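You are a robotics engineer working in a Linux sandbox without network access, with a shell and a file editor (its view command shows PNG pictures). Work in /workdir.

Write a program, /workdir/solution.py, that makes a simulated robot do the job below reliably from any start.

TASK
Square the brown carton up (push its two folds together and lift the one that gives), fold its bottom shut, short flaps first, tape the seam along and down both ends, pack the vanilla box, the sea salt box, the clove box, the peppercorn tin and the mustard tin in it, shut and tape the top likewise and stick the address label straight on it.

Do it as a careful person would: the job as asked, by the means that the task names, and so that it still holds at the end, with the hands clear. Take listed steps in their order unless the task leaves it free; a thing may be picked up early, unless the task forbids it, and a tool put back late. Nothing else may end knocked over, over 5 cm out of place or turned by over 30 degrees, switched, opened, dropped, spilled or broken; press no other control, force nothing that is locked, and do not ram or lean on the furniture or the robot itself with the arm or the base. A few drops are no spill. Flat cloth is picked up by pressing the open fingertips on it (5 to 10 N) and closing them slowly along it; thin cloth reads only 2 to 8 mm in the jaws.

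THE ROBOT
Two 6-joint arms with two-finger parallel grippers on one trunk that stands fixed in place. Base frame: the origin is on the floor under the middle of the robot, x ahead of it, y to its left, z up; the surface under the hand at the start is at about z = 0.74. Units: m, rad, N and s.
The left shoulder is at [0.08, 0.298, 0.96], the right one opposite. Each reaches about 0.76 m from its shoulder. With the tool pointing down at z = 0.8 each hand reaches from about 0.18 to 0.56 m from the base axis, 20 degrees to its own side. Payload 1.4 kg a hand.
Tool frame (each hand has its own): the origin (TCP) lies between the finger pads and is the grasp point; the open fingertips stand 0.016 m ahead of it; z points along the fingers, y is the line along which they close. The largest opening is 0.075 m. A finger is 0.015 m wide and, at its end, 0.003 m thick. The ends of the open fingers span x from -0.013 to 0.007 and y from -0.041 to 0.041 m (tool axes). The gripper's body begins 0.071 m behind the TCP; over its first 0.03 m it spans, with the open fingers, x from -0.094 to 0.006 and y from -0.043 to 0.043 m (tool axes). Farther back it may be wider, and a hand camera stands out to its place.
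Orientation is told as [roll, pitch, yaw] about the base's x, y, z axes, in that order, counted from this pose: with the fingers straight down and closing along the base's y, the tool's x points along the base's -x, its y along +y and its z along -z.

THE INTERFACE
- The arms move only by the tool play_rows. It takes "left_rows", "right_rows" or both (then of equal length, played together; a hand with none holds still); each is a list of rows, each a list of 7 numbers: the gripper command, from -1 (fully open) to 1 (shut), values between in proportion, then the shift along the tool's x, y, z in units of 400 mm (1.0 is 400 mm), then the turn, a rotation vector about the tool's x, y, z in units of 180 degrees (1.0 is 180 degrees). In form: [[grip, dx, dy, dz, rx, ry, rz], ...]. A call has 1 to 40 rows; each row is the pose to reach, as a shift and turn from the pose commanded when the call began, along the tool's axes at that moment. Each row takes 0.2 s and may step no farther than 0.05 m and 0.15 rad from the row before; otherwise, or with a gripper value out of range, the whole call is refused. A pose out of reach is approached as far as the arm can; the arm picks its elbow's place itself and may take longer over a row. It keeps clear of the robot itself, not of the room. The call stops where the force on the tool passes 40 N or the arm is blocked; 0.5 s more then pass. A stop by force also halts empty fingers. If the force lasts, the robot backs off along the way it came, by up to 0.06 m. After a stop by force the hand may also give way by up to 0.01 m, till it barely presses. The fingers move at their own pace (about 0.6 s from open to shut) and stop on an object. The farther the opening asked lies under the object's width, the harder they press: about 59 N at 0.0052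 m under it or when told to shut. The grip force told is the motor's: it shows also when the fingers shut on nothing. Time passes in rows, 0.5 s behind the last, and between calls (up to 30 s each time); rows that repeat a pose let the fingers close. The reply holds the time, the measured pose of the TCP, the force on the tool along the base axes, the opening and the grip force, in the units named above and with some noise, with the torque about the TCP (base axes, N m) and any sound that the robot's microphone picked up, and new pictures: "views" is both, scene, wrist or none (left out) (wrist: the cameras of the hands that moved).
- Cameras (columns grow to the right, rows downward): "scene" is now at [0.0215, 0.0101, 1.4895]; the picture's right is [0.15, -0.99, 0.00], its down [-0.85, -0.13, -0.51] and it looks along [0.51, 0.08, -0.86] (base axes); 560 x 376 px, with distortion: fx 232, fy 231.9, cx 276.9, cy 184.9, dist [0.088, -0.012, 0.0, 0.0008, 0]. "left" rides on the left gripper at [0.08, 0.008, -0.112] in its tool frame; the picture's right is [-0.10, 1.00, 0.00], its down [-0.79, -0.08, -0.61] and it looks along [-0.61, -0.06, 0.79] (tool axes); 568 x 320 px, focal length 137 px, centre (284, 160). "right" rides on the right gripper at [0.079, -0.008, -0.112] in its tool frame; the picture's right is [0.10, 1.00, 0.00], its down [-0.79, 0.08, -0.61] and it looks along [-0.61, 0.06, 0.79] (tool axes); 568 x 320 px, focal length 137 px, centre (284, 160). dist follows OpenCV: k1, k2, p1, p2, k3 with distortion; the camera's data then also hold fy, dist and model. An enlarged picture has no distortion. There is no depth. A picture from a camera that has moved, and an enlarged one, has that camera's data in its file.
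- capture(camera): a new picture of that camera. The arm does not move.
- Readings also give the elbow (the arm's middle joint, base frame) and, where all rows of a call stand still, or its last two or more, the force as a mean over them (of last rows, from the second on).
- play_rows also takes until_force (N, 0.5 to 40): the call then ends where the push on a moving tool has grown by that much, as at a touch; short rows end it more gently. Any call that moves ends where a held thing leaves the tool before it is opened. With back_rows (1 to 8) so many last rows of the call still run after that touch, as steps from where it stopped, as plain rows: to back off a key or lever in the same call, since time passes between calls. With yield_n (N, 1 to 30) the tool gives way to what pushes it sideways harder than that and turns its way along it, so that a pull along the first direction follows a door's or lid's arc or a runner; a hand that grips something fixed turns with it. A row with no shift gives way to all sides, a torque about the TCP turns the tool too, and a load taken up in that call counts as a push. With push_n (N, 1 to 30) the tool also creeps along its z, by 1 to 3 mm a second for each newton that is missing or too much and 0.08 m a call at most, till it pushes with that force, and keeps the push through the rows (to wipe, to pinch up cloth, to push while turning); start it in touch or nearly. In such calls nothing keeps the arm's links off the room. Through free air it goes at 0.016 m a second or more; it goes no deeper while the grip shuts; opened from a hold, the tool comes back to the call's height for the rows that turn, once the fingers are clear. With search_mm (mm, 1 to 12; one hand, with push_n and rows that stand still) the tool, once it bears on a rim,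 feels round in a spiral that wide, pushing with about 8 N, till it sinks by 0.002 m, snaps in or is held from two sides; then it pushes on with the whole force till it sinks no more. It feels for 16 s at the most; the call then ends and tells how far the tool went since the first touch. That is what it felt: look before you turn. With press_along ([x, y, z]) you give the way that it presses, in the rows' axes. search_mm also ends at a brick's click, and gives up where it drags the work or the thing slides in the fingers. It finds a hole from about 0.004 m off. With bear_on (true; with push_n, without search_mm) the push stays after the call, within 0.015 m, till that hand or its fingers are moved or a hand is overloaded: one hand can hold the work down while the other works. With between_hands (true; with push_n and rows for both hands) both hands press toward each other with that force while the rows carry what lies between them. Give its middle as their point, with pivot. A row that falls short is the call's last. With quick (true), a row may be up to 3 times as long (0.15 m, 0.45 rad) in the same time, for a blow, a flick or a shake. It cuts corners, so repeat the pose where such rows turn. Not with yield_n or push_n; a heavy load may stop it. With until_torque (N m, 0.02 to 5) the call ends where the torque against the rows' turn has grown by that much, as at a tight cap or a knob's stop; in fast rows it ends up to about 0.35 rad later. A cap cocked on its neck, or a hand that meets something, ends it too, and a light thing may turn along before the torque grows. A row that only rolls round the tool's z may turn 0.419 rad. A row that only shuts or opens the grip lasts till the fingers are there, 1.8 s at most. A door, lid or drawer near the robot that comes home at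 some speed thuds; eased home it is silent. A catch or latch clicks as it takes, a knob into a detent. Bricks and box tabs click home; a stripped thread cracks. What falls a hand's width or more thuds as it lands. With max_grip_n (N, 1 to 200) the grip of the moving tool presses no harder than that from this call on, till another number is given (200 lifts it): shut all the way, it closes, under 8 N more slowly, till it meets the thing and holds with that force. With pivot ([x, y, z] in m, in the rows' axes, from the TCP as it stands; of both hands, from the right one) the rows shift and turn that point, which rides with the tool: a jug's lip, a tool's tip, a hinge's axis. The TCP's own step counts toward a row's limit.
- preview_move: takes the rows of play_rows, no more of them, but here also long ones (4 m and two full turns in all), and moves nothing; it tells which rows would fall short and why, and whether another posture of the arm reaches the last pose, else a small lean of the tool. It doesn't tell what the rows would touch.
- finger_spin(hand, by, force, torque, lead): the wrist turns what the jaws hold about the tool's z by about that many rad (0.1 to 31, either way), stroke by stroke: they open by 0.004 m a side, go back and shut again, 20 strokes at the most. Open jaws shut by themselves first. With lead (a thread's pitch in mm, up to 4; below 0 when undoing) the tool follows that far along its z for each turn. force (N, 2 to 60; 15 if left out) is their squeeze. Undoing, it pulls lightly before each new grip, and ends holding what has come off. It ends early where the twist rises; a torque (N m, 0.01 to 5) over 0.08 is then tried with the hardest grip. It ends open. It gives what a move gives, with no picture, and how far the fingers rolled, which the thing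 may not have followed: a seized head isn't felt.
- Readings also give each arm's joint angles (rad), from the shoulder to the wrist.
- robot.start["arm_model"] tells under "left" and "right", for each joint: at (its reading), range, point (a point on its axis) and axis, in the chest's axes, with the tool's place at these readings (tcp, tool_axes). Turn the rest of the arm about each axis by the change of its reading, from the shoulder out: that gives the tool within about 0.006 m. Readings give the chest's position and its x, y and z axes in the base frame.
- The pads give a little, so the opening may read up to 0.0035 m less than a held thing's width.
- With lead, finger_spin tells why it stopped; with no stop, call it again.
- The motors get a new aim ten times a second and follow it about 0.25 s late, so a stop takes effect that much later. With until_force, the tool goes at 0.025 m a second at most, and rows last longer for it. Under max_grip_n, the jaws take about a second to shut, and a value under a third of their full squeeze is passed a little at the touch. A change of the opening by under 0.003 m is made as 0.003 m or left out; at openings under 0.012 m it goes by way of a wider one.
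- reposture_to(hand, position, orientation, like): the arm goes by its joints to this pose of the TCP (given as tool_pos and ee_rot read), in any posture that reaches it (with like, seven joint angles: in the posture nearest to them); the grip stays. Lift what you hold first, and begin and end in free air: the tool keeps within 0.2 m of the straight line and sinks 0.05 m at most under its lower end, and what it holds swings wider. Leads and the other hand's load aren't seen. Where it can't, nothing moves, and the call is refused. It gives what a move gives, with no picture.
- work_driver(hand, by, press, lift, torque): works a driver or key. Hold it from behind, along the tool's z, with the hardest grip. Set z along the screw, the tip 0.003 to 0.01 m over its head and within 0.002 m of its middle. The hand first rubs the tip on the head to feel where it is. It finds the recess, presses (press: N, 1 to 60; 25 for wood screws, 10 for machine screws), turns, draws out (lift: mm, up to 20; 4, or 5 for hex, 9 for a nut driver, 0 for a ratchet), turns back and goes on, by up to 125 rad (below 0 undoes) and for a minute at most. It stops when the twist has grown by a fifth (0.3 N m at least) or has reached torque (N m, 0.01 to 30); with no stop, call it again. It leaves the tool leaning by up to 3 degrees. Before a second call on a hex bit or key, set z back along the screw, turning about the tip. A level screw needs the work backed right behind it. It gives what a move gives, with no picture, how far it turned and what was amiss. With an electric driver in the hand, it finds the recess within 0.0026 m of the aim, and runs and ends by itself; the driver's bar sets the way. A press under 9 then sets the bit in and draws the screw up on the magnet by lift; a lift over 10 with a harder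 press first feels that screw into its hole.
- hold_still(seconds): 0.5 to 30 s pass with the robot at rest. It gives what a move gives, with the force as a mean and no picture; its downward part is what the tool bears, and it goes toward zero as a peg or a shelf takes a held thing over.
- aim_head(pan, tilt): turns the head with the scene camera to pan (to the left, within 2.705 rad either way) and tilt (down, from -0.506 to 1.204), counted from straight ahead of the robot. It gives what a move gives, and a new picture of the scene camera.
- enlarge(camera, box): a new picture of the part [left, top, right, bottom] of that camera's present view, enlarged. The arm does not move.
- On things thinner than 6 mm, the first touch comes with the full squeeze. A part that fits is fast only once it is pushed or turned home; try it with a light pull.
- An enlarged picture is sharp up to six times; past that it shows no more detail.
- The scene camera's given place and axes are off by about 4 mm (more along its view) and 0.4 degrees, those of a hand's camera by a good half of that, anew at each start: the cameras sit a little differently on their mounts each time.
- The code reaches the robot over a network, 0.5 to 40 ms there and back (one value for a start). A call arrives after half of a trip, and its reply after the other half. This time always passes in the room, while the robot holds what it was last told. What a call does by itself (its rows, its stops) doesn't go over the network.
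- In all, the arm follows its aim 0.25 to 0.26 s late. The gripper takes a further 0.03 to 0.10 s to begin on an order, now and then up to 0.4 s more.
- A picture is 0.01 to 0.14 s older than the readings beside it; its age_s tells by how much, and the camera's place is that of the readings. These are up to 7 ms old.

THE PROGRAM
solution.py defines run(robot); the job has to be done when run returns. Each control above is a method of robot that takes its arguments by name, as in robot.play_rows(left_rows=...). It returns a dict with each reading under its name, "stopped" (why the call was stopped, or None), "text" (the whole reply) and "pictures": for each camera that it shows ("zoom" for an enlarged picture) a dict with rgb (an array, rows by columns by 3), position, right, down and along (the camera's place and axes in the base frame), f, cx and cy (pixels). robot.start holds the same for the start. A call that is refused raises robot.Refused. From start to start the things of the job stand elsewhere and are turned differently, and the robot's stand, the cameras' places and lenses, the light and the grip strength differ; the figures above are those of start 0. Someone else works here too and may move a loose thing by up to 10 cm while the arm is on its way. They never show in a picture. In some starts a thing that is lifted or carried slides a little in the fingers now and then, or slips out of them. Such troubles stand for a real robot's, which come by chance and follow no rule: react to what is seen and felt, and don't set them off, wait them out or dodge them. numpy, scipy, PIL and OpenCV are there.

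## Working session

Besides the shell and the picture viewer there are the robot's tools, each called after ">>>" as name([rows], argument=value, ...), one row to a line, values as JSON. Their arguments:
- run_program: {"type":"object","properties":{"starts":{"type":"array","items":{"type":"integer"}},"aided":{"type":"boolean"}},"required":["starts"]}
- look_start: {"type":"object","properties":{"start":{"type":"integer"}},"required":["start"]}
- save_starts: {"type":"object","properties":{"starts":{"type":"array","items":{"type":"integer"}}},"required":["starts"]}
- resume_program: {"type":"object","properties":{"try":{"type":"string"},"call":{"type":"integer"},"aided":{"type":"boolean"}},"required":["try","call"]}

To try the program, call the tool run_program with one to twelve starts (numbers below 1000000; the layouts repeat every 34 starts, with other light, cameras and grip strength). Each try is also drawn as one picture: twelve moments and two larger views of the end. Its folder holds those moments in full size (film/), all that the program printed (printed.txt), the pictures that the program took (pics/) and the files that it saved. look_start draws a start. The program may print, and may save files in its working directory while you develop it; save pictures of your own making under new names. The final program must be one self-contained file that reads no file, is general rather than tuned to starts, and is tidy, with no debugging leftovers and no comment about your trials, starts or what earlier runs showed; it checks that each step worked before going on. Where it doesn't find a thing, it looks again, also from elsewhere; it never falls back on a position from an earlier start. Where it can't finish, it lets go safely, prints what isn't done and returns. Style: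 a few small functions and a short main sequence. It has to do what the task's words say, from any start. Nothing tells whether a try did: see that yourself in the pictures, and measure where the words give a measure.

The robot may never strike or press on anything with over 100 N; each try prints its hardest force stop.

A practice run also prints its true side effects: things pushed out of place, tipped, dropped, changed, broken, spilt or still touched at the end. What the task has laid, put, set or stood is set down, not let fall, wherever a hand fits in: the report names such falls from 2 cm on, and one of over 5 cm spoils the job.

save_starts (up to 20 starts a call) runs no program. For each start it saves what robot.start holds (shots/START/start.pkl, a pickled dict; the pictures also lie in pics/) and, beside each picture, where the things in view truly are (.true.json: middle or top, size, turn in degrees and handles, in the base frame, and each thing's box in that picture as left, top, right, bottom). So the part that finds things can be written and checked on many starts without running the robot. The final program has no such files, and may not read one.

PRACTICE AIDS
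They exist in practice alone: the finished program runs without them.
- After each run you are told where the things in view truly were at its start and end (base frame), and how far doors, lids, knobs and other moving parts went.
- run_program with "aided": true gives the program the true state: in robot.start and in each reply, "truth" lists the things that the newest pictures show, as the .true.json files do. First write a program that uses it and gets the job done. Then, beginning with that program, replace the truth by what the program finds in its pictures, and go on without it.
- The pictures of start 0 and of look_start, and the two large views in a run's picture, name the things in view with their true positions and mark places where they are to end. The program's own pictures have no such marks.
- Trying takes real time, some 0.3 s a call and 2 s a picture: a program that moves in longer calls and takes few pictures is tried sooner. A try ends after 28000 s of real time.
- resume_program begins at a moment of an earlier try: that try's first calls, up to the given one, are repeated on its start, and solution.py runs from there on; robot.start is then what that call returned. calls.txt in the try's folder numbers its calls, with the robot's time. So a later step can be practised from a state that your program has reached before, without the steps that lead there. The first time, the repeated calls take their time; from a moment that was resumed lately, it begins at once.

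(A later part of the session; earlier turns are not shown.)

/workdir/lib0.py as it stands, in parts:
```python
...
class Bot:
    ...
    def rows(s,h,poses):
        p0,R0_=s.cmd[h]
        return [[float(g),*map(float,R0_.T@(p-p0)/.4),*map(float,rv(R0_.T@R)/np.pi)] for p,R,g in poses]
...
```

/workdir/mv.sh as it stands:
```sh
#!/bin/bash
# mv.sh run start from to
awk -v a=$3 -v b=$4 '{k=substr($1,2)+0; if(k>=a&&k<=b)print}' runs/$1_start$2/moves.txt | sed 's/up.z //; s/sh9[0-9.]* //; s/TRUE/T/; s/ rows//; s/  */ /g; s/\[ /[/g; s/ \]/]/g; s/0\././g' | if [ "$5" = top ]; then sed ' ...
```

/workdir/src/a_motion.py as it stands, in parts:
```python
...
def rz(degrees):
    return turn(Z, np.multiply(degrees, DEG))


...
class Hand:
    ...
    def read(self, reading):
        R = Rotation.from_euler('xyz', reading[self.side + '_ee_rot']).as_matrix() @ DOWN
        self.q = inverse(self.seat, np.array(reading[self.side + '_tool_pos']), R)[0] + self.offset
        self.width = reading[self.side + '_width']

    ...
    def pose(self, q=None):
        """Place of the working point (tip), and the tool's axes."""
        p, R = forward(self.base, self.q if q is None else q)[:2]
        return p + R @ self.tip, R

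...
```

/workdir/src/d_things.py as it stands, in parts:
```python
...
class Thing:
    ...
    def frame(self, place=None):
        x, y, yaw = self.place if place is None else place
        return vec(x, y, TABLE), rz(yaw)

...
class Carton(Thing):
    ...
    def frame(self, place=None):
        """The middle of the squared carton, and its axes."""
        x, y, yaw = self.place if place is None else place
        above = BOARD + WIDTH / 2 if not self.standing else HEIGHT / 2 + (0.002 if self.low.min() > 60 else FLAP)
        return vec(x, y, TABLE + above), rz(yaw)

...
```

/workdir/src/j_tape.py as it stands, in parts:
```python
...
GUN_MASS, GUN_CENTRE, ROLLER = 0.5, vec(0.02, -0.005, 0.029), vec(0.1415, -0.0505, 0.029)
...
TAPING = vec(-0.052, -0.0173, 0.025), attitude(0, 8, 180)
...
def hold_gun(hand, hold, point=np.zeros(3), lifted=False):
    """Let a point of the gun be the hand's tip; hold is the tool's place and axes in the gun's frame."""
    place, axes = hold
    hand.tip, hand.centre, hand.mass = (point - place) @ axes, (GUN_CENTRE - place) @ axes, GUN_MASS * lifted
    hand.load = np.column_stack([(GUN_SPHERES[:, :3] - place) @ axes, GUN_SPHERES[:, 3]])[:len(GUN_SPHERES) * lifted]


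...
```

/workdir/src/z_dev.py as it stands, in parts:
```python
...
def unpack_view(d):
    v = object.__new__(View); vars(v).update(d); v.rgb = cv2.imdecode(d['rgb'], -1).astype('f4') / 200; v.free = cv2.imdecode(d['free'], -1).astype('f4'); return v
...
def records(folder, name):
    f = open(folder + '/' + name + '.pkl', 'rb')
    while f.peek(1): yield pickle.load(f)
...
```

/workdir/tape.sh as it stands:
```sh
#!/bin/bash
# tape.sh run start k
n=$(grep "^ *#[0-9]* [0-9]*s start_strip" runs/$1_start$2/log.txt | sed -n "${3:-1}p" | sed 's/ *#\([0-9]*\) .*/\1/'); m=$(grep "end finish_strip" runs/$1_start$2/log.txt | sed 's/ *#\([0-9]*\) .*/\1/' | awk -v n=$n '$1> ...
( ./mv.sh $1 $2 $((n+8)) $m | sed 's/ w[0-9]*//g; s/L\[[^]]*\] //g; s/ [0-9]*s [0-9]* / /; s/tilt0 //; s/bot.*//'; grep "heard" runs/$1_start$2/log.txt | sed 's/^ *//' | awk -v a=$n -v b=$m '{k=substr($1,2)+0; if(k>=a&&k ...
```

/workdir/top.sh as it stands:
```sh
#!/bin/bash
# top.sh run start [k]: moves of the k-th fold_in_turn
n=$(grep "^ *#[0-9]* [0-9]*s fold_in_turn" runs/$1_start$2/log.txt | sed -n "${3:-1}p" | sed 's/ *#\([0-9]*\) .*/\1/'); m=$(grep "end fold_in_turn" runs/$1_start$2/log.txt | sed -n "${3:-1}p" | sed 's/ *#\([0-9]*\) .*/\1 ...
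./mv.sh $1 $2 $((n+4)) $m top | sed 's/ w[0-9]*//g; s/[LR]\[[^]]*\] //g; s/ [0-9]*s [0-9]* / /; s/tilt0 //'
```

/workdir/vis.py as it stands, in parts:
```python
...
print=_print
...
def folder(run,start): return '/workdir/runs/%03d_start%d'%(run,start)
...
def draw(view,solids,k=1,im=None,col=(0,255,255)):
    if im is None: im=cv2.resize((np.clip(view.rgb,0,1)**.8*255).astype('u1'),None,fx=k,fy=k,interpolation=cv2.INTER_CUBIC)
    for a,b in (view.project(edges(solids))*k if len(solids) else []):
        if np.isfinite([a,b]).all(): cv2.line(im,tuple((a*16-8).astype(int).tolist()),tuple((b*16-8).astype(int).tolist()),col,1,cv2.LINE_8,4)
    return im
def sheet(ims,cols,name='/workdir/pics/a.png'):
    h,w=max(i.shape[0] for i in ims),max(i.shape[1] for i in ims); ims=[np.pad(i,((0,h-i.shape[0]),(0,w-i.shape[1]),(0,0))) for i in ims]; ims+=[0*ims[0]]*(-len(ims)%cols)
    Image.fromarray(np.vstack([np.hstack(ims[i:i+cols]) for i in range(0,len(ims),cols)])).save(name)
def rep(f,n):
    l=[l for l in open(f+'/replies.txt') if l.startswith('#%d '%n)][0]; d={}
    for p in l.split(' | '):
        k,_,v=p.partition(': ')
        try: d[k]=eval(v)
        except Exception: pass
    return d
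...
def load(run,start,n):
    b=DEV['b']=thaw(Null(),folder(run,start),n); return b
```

View /workdir/pics/a.png

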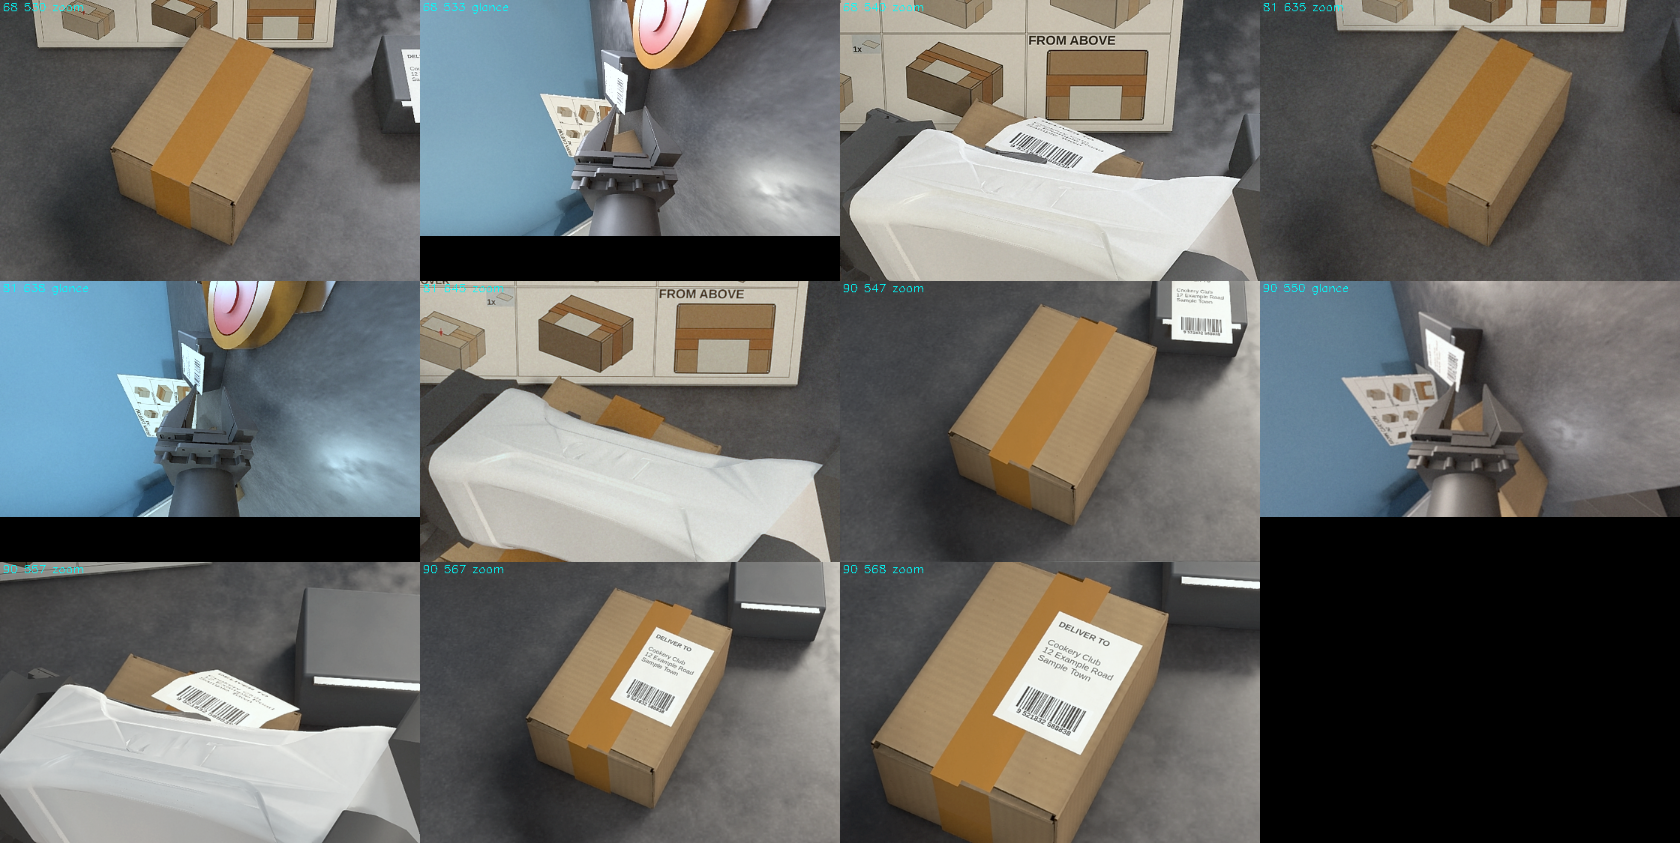

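```bash
cd /workdir && for s in 97 71 73 90; do echo == $s; ./top.sh 058 $s | cut -c1-130; done
```

```text
== 97
#384 e[3 -1 1] e[1 1 5] F[0 0 -1] F[4 2 2] T[.491 .002 .792] y58.2 top 1,80,0,80
#385 e[3 -1 1] e[-3 -1 -6] F[0 1 0] F[1 0 3] T[.491 .002 .792] y58.2 top 0,103,0,101
#386 e[3 -1 1] e[-3 -1 -7] F[0 0 0] F[-3 -2 2] T[.491 .002 .792] y58.2 top 0,104,0,102
#387 e[3 -1 1] e[0 0 -5] F[0 0 -1] F[6 6 1] T[.49 .001 .794] y58.3 tilt2 top 0,104,-8,102
#388 e[-2 -2 -5] e[0 0 -5] F[6 1 -1] F[3 3 2] T[.49 .001 .795] y58.2 tilt2 top 3,104,-7,102
#389 e[-1 0 -4] e[0 0 -6] F[6 4 1] F[4 2 1] T[.49 -. .796] y58.3 tilt3 top 7,105,-5,103
#390 e[1 2 -2] e[0 -2 -6] F[7 5 1] F[4 3 2] T[.489 -.002 .797] y58.1 tilt3 top 11,105,-4,104
#391 e[4 4 -5] e[-3 -6 -7] F[4 2 0] F[6 2 2] T[.484 -.012 .793] y57.7 tilt1 top 11,105,-2,104
#392 e[6 5 0] e[-3 -7 -8] F[8 4 1] F[3 0 2] T[.483 -.015 .792] y57.1 top 14,105,-2,103
#393 e[8 7 5] e[-3 -7 -8] F[2 6 4] F[3 1 2] T[.483 -.016 .793] y56.7 top 17,105,-2,104
#394 e[5 2 7] e[-3 -7 -8] F[3 5 6] F[3 1 2] T[.483 -.016 .792] y56.6 top 30,105,-2,104
#395 e[2 2 0] e[-3 -7 -8] F[-2 3 5] F[2 1 2] T[.483 -.016 .792] y56.6 top 29,105,-2,104
#396 e[2 2 0] e[2 -1 3] F[-3 2 4] F[-1 -2 2] T[.483 -.016 .792] y56.7 top 28,88,-2,80
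#397 e[2 2 0] e[0 2 -1] F[-3 2 6] F[0 -1 0] T[.483 -.016 .792] y56.7 top 28,88,-2,80
#398 e[16 13 4] e[0 2 -1] F[3 4 7] F[-1 -1 2] T[.483 -.016 .792] y56.7 top 25,88,-1,80
#399 e[13 10 8] e[0 1 -1] F[1 6 8] F[0 -2 1] T[.48 -.021 .792] y57.3 top 28,88,1,80
#400 e[11 9 16] e[0 1 -1] F[1 10 10] F[-3 -2 1] T[.48 -.021 .792] y57.4 top 29,88,1,80
#401 e[11 9 23] e[0 1 -1] F[-2 10 14] F[-1 0 1] T[.48 -.021 .792] y57.3 top 29,88,1,80
#402 e[24 21 1] e[0 1 -2] F[0 6 12] F[-1 -2 0] T[.48 -.021 .792] y57.4 top 25,88,1,80
== 71
#409 e[0 0 0] e[-1 0 -6] F[-3 -1 0] F[7 4 2] T[.499 .015 .792] y61.4 top 2,80,-0,80
#410 e[0 0 0] e[-3 -1 -7] F[-3 0 0] F[3 2 4] T[.498 .015 .792] y61.4 top 2,105,-0,104
#411 e[0 0 0] e[-3 -1 -9] F[-4 -1 0] F[-4 -3 2] T[.498 .015 .792] y61.4 top 2,106,-0,105
#412 e[0 0 0] e[-1 -2 -9] F[-3 0 -1] F[6 4 2] T[.499 .015 .792] y61.3 top 2,107,-6,106
#413 e[-3 1 -6] e[-1 -2 -9] F[6 4 0] F[4 4 1] T[.498 .015 .793] y61.5 top 4,107,-5,106
#414 e[-2 2 -4] e[-1 -3 -9] F[6 5 0] F[6 4 2] T[.498 .014 .795] y61.3 tilt2 top 8,108,-3,107
#415 e[1 1 -5] e[-2 -6 -10] F[-1 2 0] F[4 2 2] T[.497 .009 .794] y59.9 tilt1 top 12,109,-2,108
#416 e[7 4 -2] e[-3 -8 -10] F[7 4 1] F[4 2 2] T[.496 .004 .793] y58.2 tilt1 top 12,109,-2,108
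#417 e[5 2 1] e[-5 -9 -11] F[1 3 2] F[5 2 1] T[.491 -.005 .792] y58.4 top 14,109,-2,108
#418 e[7 6 5] e[-5 -9 -11] F[2 5 5] F[4 3 1] T[.49 -.005 .792] y58.2 top 16,109,-2,108
#419 e[6 3 9] e[-5 -9 -11] F[0 6 6] F[4 1 1] T[.491 -.005 .793] y58.4 top 26,109,-2,108
#420 e[3 4 0] e[-5 -9 -11] F[-4 4 6] F[2 1 2] T[.491 -.005 .792] y58.4 top 23,109,-2,108
#421 e[2 5 0] e[8 3 13] F[-2 2 4] F[0 0 5] T[.489 -.007 .792] y59.3 top 20,86,5,80
#422 e[2 5 0] e[9 5 12] F[-2 4 5] F[-1 -1 6] T[.489 -.007 .792] y59.4 top 20,86,7,80
#423 e[16 16 0] e[9 5 12] F[-1 4 6] F[-1 0 6] T[.49 -.007 .792] y59.3 top 19,85,7,80
#424 e[16 15 6] e[9 5 12] F[0 8 8] F[-1 -1 6] T[.489 -.007 .792] y59.4 top 21,85,7,80
#425 e[14 14 14] e[9 5 12] F[1 11 11] F[-2 0 7] T[.489 -.007 .792] y59.3 top 23,86,7,80
#426 e[15 13 22] e[9 5 12] F[1 12 13] F[-2 -1 6] T[.489 -.007 .792] y59.3 top 24,86,7,80
#427 e[23 30 -12] e[9 5 12] F[0 6 10] F[-2 -1 6] T[.489 -.008 .792] y59.3 top 10,81,7,80
== 73
#425 e[2 0 1] e[0 0 0] F[-5 -1 0] F[1 0 2] T[.472 -.003 .792] y58.1 top 2,80,-1,80
#426 e[2 0 1] e[-2 -1 -6] F[-3 0 0] F[-1 -1 4] T[.472 -.003 .792] y58.2 top 2,105,-1,102
#427 e[2 0 1] e[-3 -1 -7] F[-4 -1 0] F[-4 -2 2] T[.472 -.003 .792] y58.2 top 2,106,-1,103
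#428 e[2 0 1] e[-2 -2 -9] F[-4 0 0] F[0 2 2] T[.472 -.003 .792] y58.1 top 2,109,-4,106
#429 e[-2 0 -7] e[-2 -2 -9] F[6 3 0] F[2 3 0] T[.472 -.003 .793] y58.2 top 4,109,-4,106
#430 e[-1 1 -5] e[-3 -3 -9] F[6 4 0] F[3 4 1] T[.472 -.004 .794] y58.3 tilt1 top 8,110,-2,106
#431 e[2 2 -4] e[-4 -5 -9] F[6 5 1] F[3 3 0] T[.471 -.007 .794] y57.4 tilt1 top 12,110,-2,107
#432 e[6 5 -1] e[-5 -7 -10] F[6 5 1] F[4 2 2] T[.47 -.011 .794] y56.0 tilt1 top 13,110,-2,108
#433 e[6 4 2] e[-7 -10 -11] F[7 4 2] F[4 2 1] T[.465 -.019 .793] y55.4 top 14,110,-2,107
#434 e[7 3 7] e[-7 -10 -11] F[5 4 3] F[3 1 1] T[.463 -.023 .793] y54.5 top 17,110,-2,107
#435 e[4 -1 10] e[-7 -10 -11] F[0 4 7] F[3 1 0] T[.463 -.023 .792] y54.5 top 29,110,-2,107
#436 e[3 2 1] e[-7 -10 -11] F[-2 1 4] F[2 0 1] T[.464 -.023 .792] y54.4 top 27,110,-2,107
#437 e[3 2 1] e[7 3 12] F[3 4 4] F[-3 -2 5] T[.463 -.024 .792] y54.6 top 26,88,3,80
#438 e[3 2 0] e[8 3 11] F[1 2 5] F[-6 -4 8] T[.463 -.023 .792] y54.5 top 26,88,4,80
#439 e[18 14 1] e[8 3 11] F[3 3 6] F[-4 -3 9] T[.463 -.024 .792] y54.6 top 20,87,4,80
#440 e[17 13 6] e[8 3 11] F[1 8 8] F[-3 -3 9] T[.463 -.024 .792] y54.6 top 26,88,4,80
#441 e[16 14 14] e[8 3 11] F[2 11 12] F[-3 -3 8] T[.463 -.024 .792] y54.6 top 27,88,4,80
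#442 e[16 13 22] e[8 3 11] F[-3 12 15] F[-3 -2 7] T[.463 -.024 .792] y54.7 top 27,88,4,80
== 90
#446 e[1 0 1] e[-1 -1 -3] F[-3 -2 0] F[1 2 2] T[.456 .01 .792] y63.8 top 1,80,-0,80
#447 e[1 0 1] e[-3 -2 -8] F[-2 -1 1] F[0 0 3] T[.456 .01 .792] y63.9 top 1,105,-0,102
#448 e[1 0 1] e[-3 -2 -9] F[-2 -1 0] F[1 1 2] T[.456 .01 .792] y63.9 top 1,106,-0,102
#449 e[1 -1 1] e[-3 -1 -9] F[-2 0 0] F[1 3 -1] T[.456 .01 .792] y63.8 top 1,107,-6,97
#450 e[-3 -1 -5] e[-3 -1 -9] F[6 2 0] F[2 4 1] T[.456 .01 .793] y63.8 top 4,107,-6,97
#451 e[-2 0 -3] e[-4 -2 -9] F[7 5 2] F[3 3 0] T[.455 .009 .794] y63.6 tilt1 top 8,108,-4,98
#452 e[1 0 -4] e[-5 -6 -10] F[6 5 2] F[1 1 1] T[.455 .004 .793] y63.0 tilt1 top 12,108,-3,97
#453 e[5 4 -1] e[-5 -7 -11] F[6 5 0] F[2 1 0] T[.455 .002 .793] y62.6 tilt1 top 14,108,-3,96
#454 e[7 4 3] e[-6 -9 -11] F[7 5 2] F[2 1 0] T[.455 -.004 .793] y61.7 top 16,109,-1,95
#455 e[7 5 7] e[-6 -10 -11] F[-1 5 5] F[1 1 2] T[.455 -.003 .792] y61.7 top 23,109,-1,94
#456 e[3 -2 6] e[-6 -9 -11] F[2 4 7] F[2 2 1] T[.455 -.004 .792] y61.7 top 39,109,-1,94
#457 e[1 1 1] e[-6 -9 -11] F[3 3 4] F[2 1 1] T[.455 -.004 .792] y61.8 top 38,109,-1,94
#458 e[1 1 1] e[1 -2 0] F[1 2 6] F[-2 0 1] T[.455 -.004 .792] y61.7 top 38,88,-1,83
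#459 e[1 1 1] e[1 1 0] F[2 4 5] F[-2 -1 1] T[.455 -.004 .792] y61.7 top 38,88,-1,83
#460 e[9 5 7] e[1 1 0] F[-3 2 6] F[1 -1 2] T[.455 -.004 .792] y61.8 top 40,88,-1,83
#461 e[6 1 6] e[1 1 0] F[-1 2 8] F[0 -1 1] T[.455 -.004 .792] y61.8 top 55,89,-1,86
#462 e[-5 0 -4] e[1 1 0] F[2 1 7] F[0 -1 1] T[.455 -.004 .792] y61.8 top 80,89,-1,89
#463 e[-15 -5 -4] e[1 1 0] F[-3 1 6] F[1 -1 1] T[.455 -.004 .792] y61.7 top 90,90,-1,90
#464 e[-8 -2 -4] e[1 1 0] F[1 0 11] F[1 0 2] T[.455 -.004 .792] y61.7 top 90,90,-1,90
#465 e[-8 -2 -5] e[-4 -4 -5] F[-1 0 11] F[-6 -6 1] T[.455 -.004 .792] y61.7 top 90,90,13,90
#466 e[-8 -2 -5] e[-5 -5 -6] F[-1 0 11] F[-5 -6 2] T[.455 -.004 .792] y61.7 top 90,90,19,90
#467 e[-7 -1 -5] e[-3 -4 -7] F[-1 0 11] F[-1 -5 2] T[.455 -.003 .792] y62.1 top 90,90,27,90
#468 e[-7 -2 -5] e[-2 -4 -9] F[0 -1 11] F[-1 -4 3] T[.456 -.003 .793] y62.3 top 90,90,35,90
#469 e[-6 -2 -5] e[2 1 -2] F[-2 0 10] F[-3 -5 1] T[.462 .007 .792] y62.3 top 90,90,34,90
#470 e[-6 -1 -5] e[2 2 3] F[-1 0 10] F[-2 -5 4] T[.464 .01 .792] y62.0 top 90,90,37,90
#471 e[-6 -1 -5] e[2 2 5] F[-1 -1 10] F[-1 -4 5] T[.464 .01 .792] y61.9 top 90,90,44,90
#472 e[-6 -1 -5] e[3 2 7] F[-1 -2 12] F[-2 -6 5] T[.464 .01 .792] y61.9 top 90,90,51,90
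#473 e[-6 -1 -5] e[3 4 9] F[-1 0 11] F[-3 -4 4] T[.464 .01 .792] y62.0 top 90,90,58,90
#474 e[-6 -1 -5] e[4 5 10] F[-1 0 11] F[-2 -2 7] T[.464 .01 .792] y62.1 top 90,90,65,90
#475 e[-6 -1 -5] e[-2 2 -2] F[-1 0 10] F[1 0 6] T[.464 .01 .792] y62.1 top 90,90,85,90
```

```bash
cd /workdir
./tape.sh 058 87 2 | cut -c1-140 | head -24; echo; ./tape.sh 058 90 1 | cut -c1-140; grep -n "take_gun\|sight" runs/058_start87/log.txt | sed -n '8,30p' | cut -c1-100
```

```text
#459 e[-4 3 -4] R[.592 -.077 .909] e[1 5 2] F[-2 2 14] F[8 2 -2] T[.472 -.007 .792] y57.4 
#460 e[-4 3 -4] R[.596 -.084 .879] e[1 0 3] F[-1 1 14] F[1 0 -3] T[.472 -.007 .792] y57.4 
#461 e[-4 3 -4] R[.595 -.084 .877] e[0 1 1] F[-1 2 14] F[-4 -1 -6] T[.472 -.007 .792] y57.4 
#462 e[-4 3 -4] R[.582 -.072 .795] e[3 2 -4] F[-2 2 14] F[5 0 -5] T[.472 -.007 .792] y57.4 
#463 e[-3 3 -4] R[.57 -.067 .832] e[-9 7 -8] F[-4 3 18] F[8 -4 -6] T[.472 -.007 .792] y57.4    << rip, snap, rip
#464 e[-4 3 -4] R[.509 -.021 .862] e[16 -2 3] F[-1 1 13] F[4 0 2] T[.472 -.007 .792] y57.4 
#465 e[-4 3 -4] R[.494 -.015 .891] e[1 4 -5] F[0 2 14] F[0 -1 -8] T[.472 -.007 .792] y57.4    << snap  
#466 e[-4 3 -4] R[.495 -.015 .891] e[2 4 -5] F[-1 2 14] F[0 0 -6] T[.472 -.007 .792] y57.4 
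#467 e[-4 3 -4] R[.593 -.08 .908] e[3 1 2] F[-2 0 15] F[0 0 -5] T[.472 -.007 .792] y57.4 
#468 e[-4 3 -4] R[.594 -.083 .875] e[0 1 -2] F[-1 1 13] F[-5 0 -5] T[.472 -.007 .792] y57.4 
#469 e[-4 3 -4] R[.596 -.083 .877] e[1 1 1] F[-1 2 14] F[-3 0 -5] T[.472 -.007 .792] y57.4 
#470 e[-4 3 -4] R[.581 -.072 .799] e[3 1 1] F[-1 2 13] F[6 1 -4] T[.472 -.007 .792] y57.4 
#471 e[-3 2 -4] R[.57 -.067 .834] e[-8 6 -7] F[-4 4 18] F[7 -4 -6] T[.472 -.007 .792] y57.4    << rip, snap, rip,
#472 e[-4 3 -4] R[.508 -.023 .863] e[15 -4 4] F[-2 2 14] F[3 0 3] T[.472 -.007 .792] y57.4 
#473 e[-4 3 -4] R[.494 -.017 .896] e[1 2 0] F[-2 2 14] F[1 0 -4] T[.472 -.007 .792] y57.4    << snap  
#474 e[-4 3 -4] R[.494 -.016 .897] e[0 3 0] F[-2 2 15] F[0 -1 -6] T[.472 -.007 .792] y57.4 
#475 e[-4 3 -4] R[.592 -.081 .908] e[3 0 2] F[-1 3 14] F[-8 -2 -7] T[.472 -.007 .792] y57.4 
#476 e[-4 3 -4] R[.592 -.082 .88] e[-2 1 4] F[-2 2 14] F[-4 0 -5] T[.472 -.007 .792] y57.4 
#477 e[-4 2 -4] R[.595 -.084 .876] e[1 0 -1] F[-1 2 14] F[-8 -2 -5] T[.472 -.007 .792] y57.4 
#478 e[-4 2 -4] R[.581 -.073 .793] e[3 0 -6] F[-1 1 14] F[5 1 -5] T[.472 -.007 .792] y57.4 
#479 e[-3 2 -4] R[.57 -.067 .83] e[-7 6 -10] F[-3 4 18] F[11 -3 -6] T[.472 -.007 .792] y57.4    << rip, snap, rip
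#480 e[-4 3 -4] R[.559 -.085 .829] e[66 -66 -29] F[-2 2 14] F[8 -4 -7] T[.472 -.007 .792] y57.4    << rip  
#481 e[1 -2 2] R[.507 -.055 .816] e[14 -36 -42] F[3 -2 0] F[7 -1 -3] T[.417 .027 .792] y51.5 


#199 e[-1 7 -3] R[.573 -.055 .988] e[-1 3 9] F[-2 1 15] F[1 -1 -1] T[.454 .006 .866] y62.7 
#200 e[-1 7 -3] R[.58 -.061 .955] e[1 -1 5] F[-2 1 14] F[-2 0 -4] T[.454 .006 .866] y62.7 
#201 e[-1 7 -3] R[.58 -.058 .954] e[1 2 4] F[-3 1 14] F[4 0 0] T[.454 .006 .866] y62.7 
#202 e[-1 7 -3] R[.567 -.051 .872] e[5 1 1] F[-3 1 14] F[9 3 -4] T[.454 .006 .866] y62.8 
#203 e[-1 7 -3] R[.553 -.049 .901] e[-9 2 -12] F[-5 2 19] F[6 -5 -7] T[.454 .006 .866] y62.7    << rip  
#204 e[-2 6 -4] R[.482 -.007 .929] e[10 -1 -3] F[-2 2 13] F[4 1 3] T[.454 .006 .866] y62.8    << rip  
#205 e[1 0 -3] R[.482 -.007 .929] e[10 0 -3] F[0 0 -2] F[2 1 4] T[.454 .006 .866] y62.7 
#206 e[5 5 1] R[.481 -.007 .929] e[10 0 -3] F[1 0 0] F[4 0 4] T[.454 .006 .866] y62.7 
#207 e[-1 0 -2] R[.481 -.007 .929] e[10 0 -3] F[-3 0 0] F[3 0 3] T[.454 .006 .866] y62.7 
#208 e[-1 -2 -4] R[.481 -.006 .929] e[9 0 -3] F[-1 0 14] F[3 1 2] T[.454 .005 .866] y62.8 
#209 e[-2 -2 -4] R[.333 .064 .899] e[-4 3 0] F[0 0 14] F[1 0 -2] T[.454 .005 .866] y62.8    << snap, rip, rip
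#210 e[-11 -2 -6] R[.35 .052 .903] e[4 -5 4] F[2 -1 19] F[-6 8 -7] T[.454 .005 .866] y62.8    << rip  
#211 e[-12 -2 -6] R[.351 .055 .877] e[5 -2 10] F[2 -1 19] F[-7 4 -2] T[.454 .005 .866] y62.8    << rip  
#212 e[-12 -2 -6] R[.353 .055 .876] e[7 -2 9] F[1 -1 18] F[-6 3 -5] T[.454 .005 .866] y62.8 
#213 e[-12 -2 -6] R[.353 .056 .878] e[7 0 11] F[1 -1 19] F[-8 3 -7] T[.454 .005 .866] y62.8    << snap  
#214 e[-6 -4 -3] R[.319 .071 .88] e[-1 1 0] F[-1 0 10] F[0 0 -4] T[.454 .005 .866] y62.8 
#215 e[-6 -4 -3] R[.546 -.042 1.] e[3 0 0] F[-1 0 10] F[-6 -2 -9] T[.454 .005 .866] y62.8 
110:   #190 519s take_gun . 0.12
111:    #193 525s sight True tape(6,-1,-0) met0.83
112:    #196 530s end take_gun TRUE[ 0.469 -0.006  0.866] y58.7 up-z tilt0 sh92.5 bot 90,93,90,93 to
161:   #281 741s sight True vani(11,4,-1) met0.81
170:   #296 778s sight False sea (54,76,-5) met0.00
182:   #307 801s sight True sea (6,-2,0) met0.99
191:   #322 833s sight True clov(9,3,0) met0.94
200:   #338 874s sight True pepp(6,4,0) met0.84
209:   #354 920s sight True must(6,3,0) met0.56
269:   #451 1143s take_gun . 0.12
270:    #454 1149s sight True tape(6,-2,0) met0.84
271:    #457 1155s end take_gun TRUE[ 0.472 -0.007  0.792] y57.4 up+z tilt0 sh92.5 bot 90,90,?,? top
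336:   #534 1328s take_gun . 0.12
337:    #537 1334s sight True tape(5,-2,-0) met0.83
338:    #540 1340s end take_gun TRUE[ 0.46  -0.005  0.793] y61.8 up+z tilt0 sh92.5 bot 90,90,?,? top
387:   #602 1474s take_gun . 0.12
388:    #605 1480s sight False tape(-18,-9,3) met0.84
389:    #605 1480s FAILED take_gun the tape gun is not where it was
390:    #605 1480s end take_gun TRUE[ 0.454 -0.009  0.792] y64.4 up+z tilt0 sh92.5 bot 90,90,?,? top
399:    #609 1489s take_gun . 0.07
400:     #612 1494s sight True tape(6,1,-0) met0.74
401:     #615 1500s end take_gun TRUE[ 0.454 -0.009  0.792] y64.4 up+z tilt0 sh92.5 bot 90,90,?,? to
404:    #620 1506s sight True tape(6,2,-0) met0.77
```

```bash
cd /workdir && ls runs/058_start87 runs/058_start87/film; cat > t5.py <<'E'
from vis import *
ims=[]
for st,ns in ((87,(440,460,580,605)),(90,(218,226))):
  for a,z in zip(ns[::2],ns[1::2]):
    for n,kind,pv,fr in records(folder(58,st),'views'):
        if a<=n<=z:
            v=unpack_view(pv); im=draw(v,[]); cv2.putText(im,'%d %d %s'%(st,n,kind),(3,14),0,.5,(0,255,255)); ims.append(cv2.resize(im,(420,int(420*im.shape[0]/im.shape[1]))))
sheet(ims[:12],4); print(len(ims))
E
python t5.py
```

```text
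runs/058_start87:
calls.txt
cartons.pkl
far_227.png
film
film.png
fixed.pkl
log.txt
moves.txt
pics
printed.txt
replies.txt
solution.py
states.pkl
views.pkl

runs/058_start87/film:
00_0s.png
01_33s.png
02_110s.png
03_170s.png
04_264s.png
05_411s.png
06_644s.png
07_896s.png
08_1127s.png
09_1322s.png
10_1634s.png
11_1870s.png
14
```

View /workdir/pics/a.png

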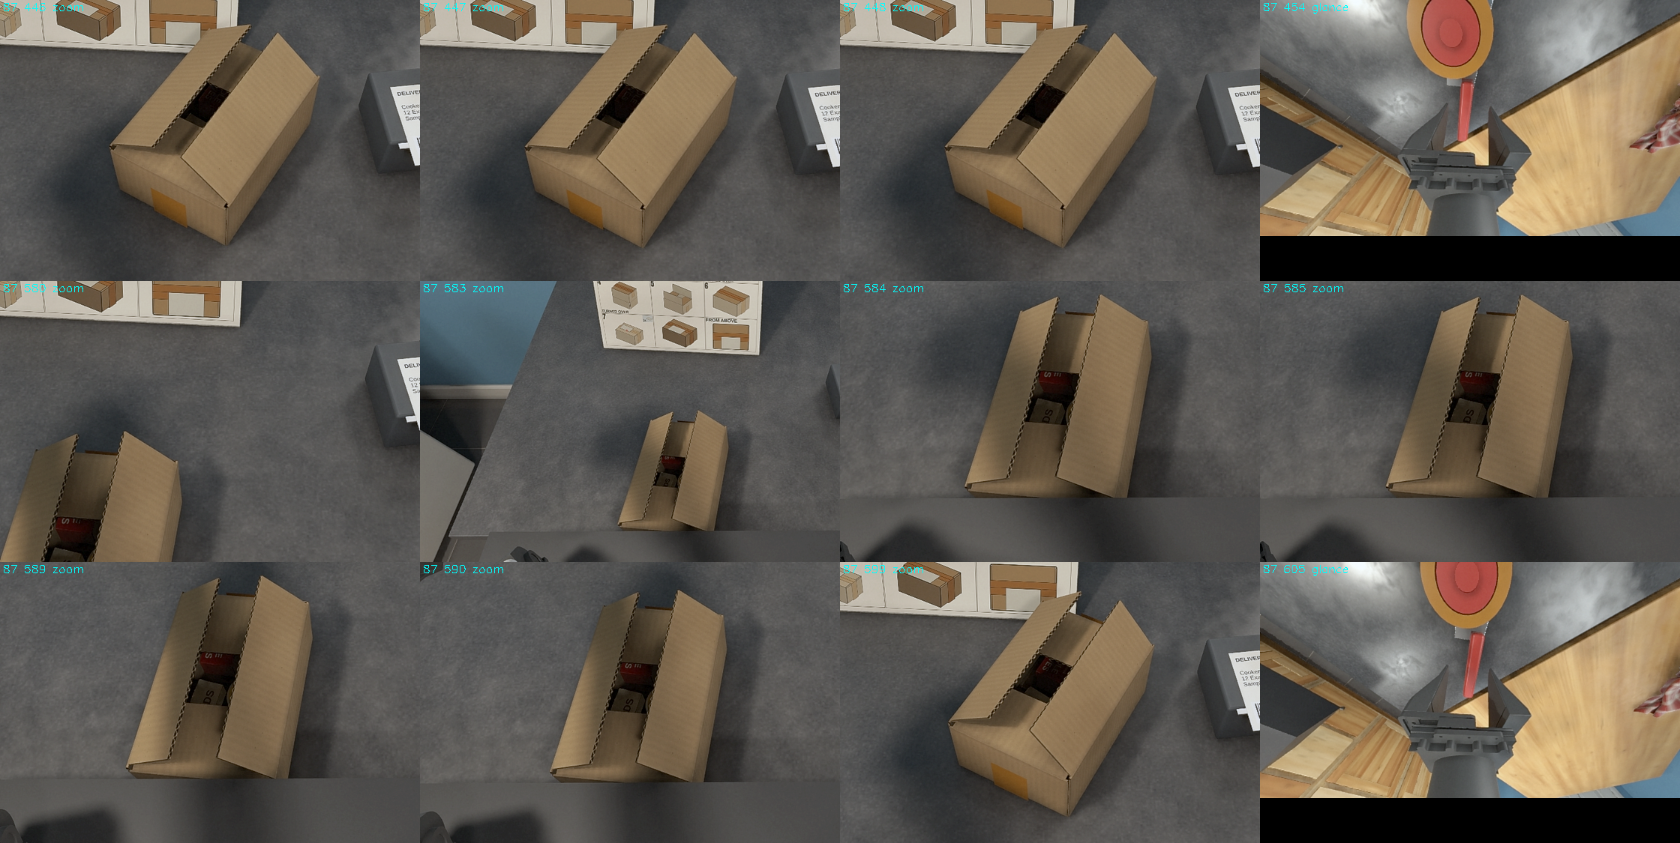

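```bash
cd /workdir && cat > tp.py <<'E'
import sys,re,glob
from vis import *
for f in sorted(glob.glob('/workdir/runs/%s_start*'%sys.argv[1])):
    st=int(f.split('start')[-1])
    if sys.argv[2:] and str(st) not in sys.argv[2:]: continue
    S=[(n,name) for n,name,_ in records(f,'states')]; R={int(l.split()[0][1:]):l for l in open(f+'/replies.txt') if l[0]=='#'}; M={int(l.split()[0][1:]):l for l in open(f+'/moves.txt')}
    for k,(n,name) in enumerate(S):
        if name!='start_strip': continue
        e=next((m for m,nm in S[k+1:] if nm in('hold_flaps','let_go','end')))
        f0=next((m for m,nm in S[k+1:] if nm=='finish_strip'),None); f1=next((m for m,nm in S[k+1:] if nm=='lay_gun' and f0 and m>f0),None)
        def show(a,z):
            out=[]
            for m in range(a+1,z+1):
                h=re.findall(r'heard: ([^|]*)',R.get(m,''))
                if h and m in M:
                    p=[float(x) for x in re.findall(r'R\[([^\]]*)\]',M[m])[0].split()]; ee=re.findall(r'e\[([^\]]*)\]',M[m])[1].split()
                    t=re.findall(r'TRUE\[([^\]]*)\] y([-\d.]+)',M[m])
                    q=(np.array(p)-np.array([float(x) for x in t[0][0].split()]))@rz(float(t[0][1])) if t else np.zeros(3)
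                    out.append('%s(%.0f,%.0f,%.0f)'%(''.join(x.strip()[0] for x in h[0].split(',')),q[0]*1e3,q[1]*1e3,q[2]*1e3-54))
            return ' '.join(out)
        print(st,n,show(n,e),'||',show(f0,f1) if f1 and f0-e<8 else '')
E
python tp.py 058; grep -h "^#463\|^#465" runs/058_start87/replies.txt | grep -o "heard.*" | cut -c1-200
```

```text
68 193 rr(-4,-110,-13) rrr(0,-32,12) || rrr(1,136,-15) r(-9,113,-20) r(-6,115,-46) s(-5,112,-48)
68 479 rsrr(-4,-109,-16) rrr(-0,-32,11) || rrr(-3,135,-19) r(-9,115,-19) r(-5,117,-44) s(-2,114,-45)
69 221 rr(-8,-107,-18) rrr(-3,-26,12) || rrr(2,141,-25) r(-11,114,-19) r(-8,116,-44) s(-9,112,-43)
69 565 rr(-6,-108,-16) rr(-2,-30,8) || rrr(-0,141,-23) r(-12,113,-16) r(-11,114,-46) s(-9,112,-45)
71 210 rr(-5,-107,-18) rrr(1,-25,10) || rrr(-1,141,-20) r(-6,117,-19) r(-3,117,-45) s(-0,117,-45)
71 526 rsrr(2,-106,-16) rr(2,-23,10) || rrr(5,143,-18) r(-6,117,-20) r(-3,118,-44) s(-0,116,-46)
72 180 r(-1,-107,-18) rr(5,-32,10) || rrr(5,136,-20) r(2,117,-18) r(5,118,-44) s(6,116,-44)
72 430 rr(2,-108,-14) rr(3,-29,10) r(3,-29,10) || rrr(5,139,-18) r(-5,118,-19) r(-1,119,-46) s(1,117,-44)
73 216 rr(-1,-116,-19) rrrr(5,-36,12) || rrr(2,130,-19) r(-2,110,-19) r(0,111,-45) s(1,108,-46)
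73 502 rr(3,-115,-12) rrr(3,-35,9) || rrr(4,131,-18) r(-3,110,-18) r(-0,110,-43) s(3,108,-43)
77 191 r(-5,-114,-13) rrr(3,-40,15) || rrr(1,128,-17) r(-1,110,-15) r(2,111,-42) s(4,108,-40)
77 477 rr(-5,-113,-18) rrr(-1,-34,11) || rrr(2,131,-19) r(-6,108,-19) r(-4,109,-46) sr(-3,106,-47) s(-5,-105,81)
81 222 r(-5,-102,-19) rr(-2,-23,9) || rrr(-2,143,-21) r(-5,123,-19) r(-3,123,-46) s(-3,122,-48)
81 584 rr(-9,-103,-17) rr(-6,-20,6) || rrr(0,142,-18) r(-6,120,-18) r(-3,120,-43) s(-0,119,-41)
87 190 rr(-2,-117,-21) rrrr(5,-38,9) || rrr(2,126,-21) r(0,110,-20) r(4,110,-45) srs(4,108,-45)
87 451 rsr(2,-115,-14) s(5,-23,45) || 
87 466 rsrr(2,-115,-12) s(3,-24,50) || 
87 474 rsr(2,-115,-16) r(-19,-115,-17) || s(-23,-22,11)
87 534 rr(4,-118,-12) || 
87 549 rr(-14,-117,-12) || rs(-0,-104,11) r(-35,-107,-27) s(-136,-257,63)
87 602  || 
87 609 rr(6,-118,-13) s(15,-39,51) || 
87 636  || 
87 644 r(6,-117,-13) s(16,-42,16) || 
87 652 r(6,-116,-12) s(11,-30,51) || 
87 682  || 
87 696  || 
87 702  || 
87 708  || 
87 714  || 
87 740 rr(1,-116,-10) rrr(-9,-35,8) || r(-18,118,8) sr(-3,109,-21) r(1,109,-50) s(4,108,-50)
90 191 r(-3,-113,-19) r(1,-31,9) || srr(-3,135,-21) r(-6,114,-17) r(-3,114,-43) s(-1,113,-42)
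90 231 r(-0,-113,-20) rr(9,-35,15) || rrr(3,135,-23) r(0,119,-21) r(5,119,-47) srs(4,117,-45)
90 487 rr(2,-113,-12) rrr(3,-33,12) r(4,-33,12) || rrr(1,135,-17) r(-0,118,-16) r(1,118,-45) s(4,115,-41)
91 190  || 
97 169 rr(-5,-108,-20) rrrr(1,-28,10) || rrr(2,138,-20) r(-1,119,-20) r(1,120,-44) s(4,118,-44)
97 499 rr(1,-110,-13) rr(1,-28,8) || rrr(3,137,-17) r(0,119,-17) r(3,120,-41) r(4,118,-42) s(6,118,-41)
heard: rip, snap, rip
heard: snap
```

```bash
cd /workdir && cat > t5.py <<'E'
import sys,re,glob
from vis import *
for f in sorted(glob.glob('/workdir/runs/058_start*')):
    st=int(f.split('start')[-1])
    S=[(n,name) for n,name,_ in records(f,'states')]; R={int(l.split()[0][1:]):l for l in open(f+'/replies.txt') if l[0]=='#'}; M={int(l.split()[0][1:]):l for l in open(f+'/moves.txt')}
    for k,(n,name) in enumerate(S):
        if name!='start_strip': continue
        e=next((m for m,nm in S[k+1:] if nm in('hold_flaps','let_go','end')))
        ms=[m for m in range(n+1,e+1) if m in M]; rows={m:int(M[m].split()[2]) for m in ms}
        big=[m for m in ms[3:] if rows[m]>=17 and 'rip' in R[m-1]]
        if not big: continue
        m=big[-1]; b=load(58,st,e); c=b.carton; r=rep(f,m); h=b.right; h.read(r); hold_gun(h,TAPING,ROLLER,True); p,Rr=h.pose(); F=c.frame()[1]
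        G=F.T@Rr@TAPING[1].T; u=G[:,0]
        t=re.findall(r'TRUE\[([^\]]*)\] y([-\d.]+)',M[m]); tc=np.array([float(x) for x in t[0][0].split()])
        ee=np.array([float(x) for x in re.findall(r'e\[([^\]]*)\]',M[m])[1].split()])@F
        print(st,m,'%-5s'%''.join(x.strip()[0] for x in (re.findall(r'heard: ([^|]*)',R[m]) or ['-'])[0].split(',')),'e',ee.round(),'F',(np.array(r['right_wrist_force'])@F).round(),'tilt %.0f side %.0f twist %.0f'%(np.degrees(np.arcsin(-u[1])),np.degrees(np.arcsin(u[0])),np.degrees(np.arcsin(G[1,2]))),'w%.1f'%(r['right_width']*1e3),'est-true',((c.frame()[0]-tc)@F*1e3).round(), 'T',np.array(r['right_torque'])@F)
E
python t5.py
```

```text
68 206 rrr   e [  6. -14.   0.] F [ 3. -5.  4.] tilt 2 side 1 twist 1 w21.8 est-true [-5.  2. -1.] T [0.082 0.079 0.04 ]
68 492 rrr   e [  4. -14.  -1.] F [ 4. -4.  3.] tilt 2 side 0 twist 1 w21.8 est-true [-4.  3.  0.] T [0.136 0.128 0.03 ]
69 234 rrr   e [ 6. -9.  0.] F [ 2. -3.  3.] tilt 2 side 0 twist 0 w21.8 est-true [-8.  3. -1.] T [0.103 0.12  0.06 ]
69 578 rr    e [  5. -12.  -4.] F [ 3. -5.  3.] tilt 2 side 0 twist 0 w21.8 est-true [-7.  3.  0.] T [0.116 0.099 0.08 ]
71 223 rrr   e [  3. -10.  -1.] F [-0. -1.  3.] tilt 2 side 0 twist 0 w21.8 est-true [-3.  4. -1.] T [0.099 0.128 0.07 ]
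71 539 rr    e [ 4. -8. -2.] F [ 3. -3.  4.] tilt 1 side 0 twist 0 w21.8 est-true [-2.  5.  0.] T [0.134 0.148 0.04 ]
72 193 rr    e [  5. -14.  -1.] F [ 3. -2.  2.] tilt 3 side 0 twist 0 w21.9 est-true [-0.  3. -1.] T [ 0.058 -0.     0.04 ]
72 443 rr    e [  4. -13.  -2.] F [ 2. -3.  3.] tilt 2 side 0 twist 0 w21.9 est-true [-2.  3.  0.] T [0.115 0.138 0.05 ]
73 229 rrrr  e [  4. -13.   0.] F [ 5. -4.  4.] tilt 2 side 1 twist 1 w21.8 est-true [ 1. -3. -1.] T [0.11  0.106 0.08 ]
73 515 rrr   e [  1. -11.  -3.] F [ 3. -5.  2.] tilt 2 side 0 twist 0 w21.8 est-true [ 1. -3.  0.] T [0.121 0.051 0.03 ]
77 204 rrr   e [  8. -16.   4.] F [ 3. -3.  4.] tilt 3 side 1 twist 1 w21.9 est-true [-5. -4. -1.] T [0.092 0.132 0.06 ]
77 490 rrr   e [  4. -10.  -2.] F [ 2. -3.  4.] tilt 2 side 0 twist 0 w21.9 est-true [-5. -3.  0.] T [0.132 0.072 0.01 ]
81 235 rr    e [  4. -12.  -3.] F [ 4. -5.  5.] tilt 2 side 0 twist 0 w21.7 est-true [-6.  8. -1.] T [0.092 0.083 0.04 ]
81 597 rr    e [ 3. -9. -6.] F [ 3. -6.  1.] tilt 1 side -0 twist 0 w21.7 est-true [-8.  8.  0.] T [ 0.03  -0.052  0.05 ]
87 203 rrrr  e [  3. -12.  -3.] F [ 2. -3.  4.] tilt 2 side 0 twist 1 w21.8 est-true [ 3. -6. -1.] T [0.133 0.128 0.07 ]
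87 464 -     e [  7. -15.   3.] F [ 2. -3.  2.] tilt 3 side 1 twist 1 w21.8 est-true [ 1. -4.  0.] T [0.117 0.04  0.07 ]
87 472 -     e [  5. -15.   4.] F [ 2. -3.  3.] tilt 3 side 1 twist 0 w21.8 est-true [ 1. -4.  0.] T [0.104 0.079 0.02 ]
87 480 r     e [-20. -91. -29.] F [ 1. -9. -7.] tilt 10 side -4 twist 9 w21.9 est-true [ 1. -4.  0.] T [-1.365 -0.187  0.02 ]
87 547 -     e [ -1. -82.  -7.] F [  4. -10.  -2.] tilt 11 side -0 twist 7 w21.9 est-true [ 7. -7.  0.] T [-1.129 -0.354  0.14 ]
87 634 -     e [ -3. -81.  -7.] F [ 3. -9. -2.] tilt 10 side -0 twist 8 w21.8 est-true [10. -7.  0.] T [-0.962  0.043  0.   ]
87 650 s     e [  8. -15.   4.] F [ 0. -1.  2.] tilt 3 side 1 twist 1 w21.8 est-true [12. -6.  0.] T [ 0.065 -0.032 -0.02 ]
87 658 -     e [  6. -18.   4.] F [ 4. -4.  3.] tilt 3 side 1 twist 1 w21.8 est-true [11. -5.  0.] T [ 0.113 -0.015  0.01 ]
87 753 rrr   e [-10.  -9.  -4.] F [ 3. -3.  2.] tilt 2 side -1 twist -0 w21.8 est-true [ 1. -6.  0.] T [ 0.1   -0.041  0.02 ]
90 204 r     e [ 4. -9. -3.] F [ 3. -3.  3.] tilt 2 side 0 twist 0 w21.8 est-true [-3. -1. -1.] T [0.103 0.063 0.05 ]
90 244 rr    e [  8. -15.   4.] F [ 3. -4.  5.] tilt 3 side 2 twist 0 w21.8 est-true [ 1. -0. -1.] T [0.084 0.1   0.02 ]
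90 500 rrr   e [  4. -12.   0.] F [ 2. -4.  4.] tilt 2 side 1 twist 1 w21.8 est-true [-1. -1.  0.] T [0.117 0.163 0.05 ]
97 182 rrrr  e [ 4. -9. -2.] F [ 3. -3.  3.] tilt 2 side 0 twist 0 w21.8 est-true [-2.  2. -1.] T [0.07  0.094 0.05 ]
97 512 rr    e [ 4. -8. -4.] F [ 4. -4.  3.] tilt 2 side 0 twist 1 w21.8 est-true [-3.  1.  0.] T [0.121 0.09  0.06 ]
```

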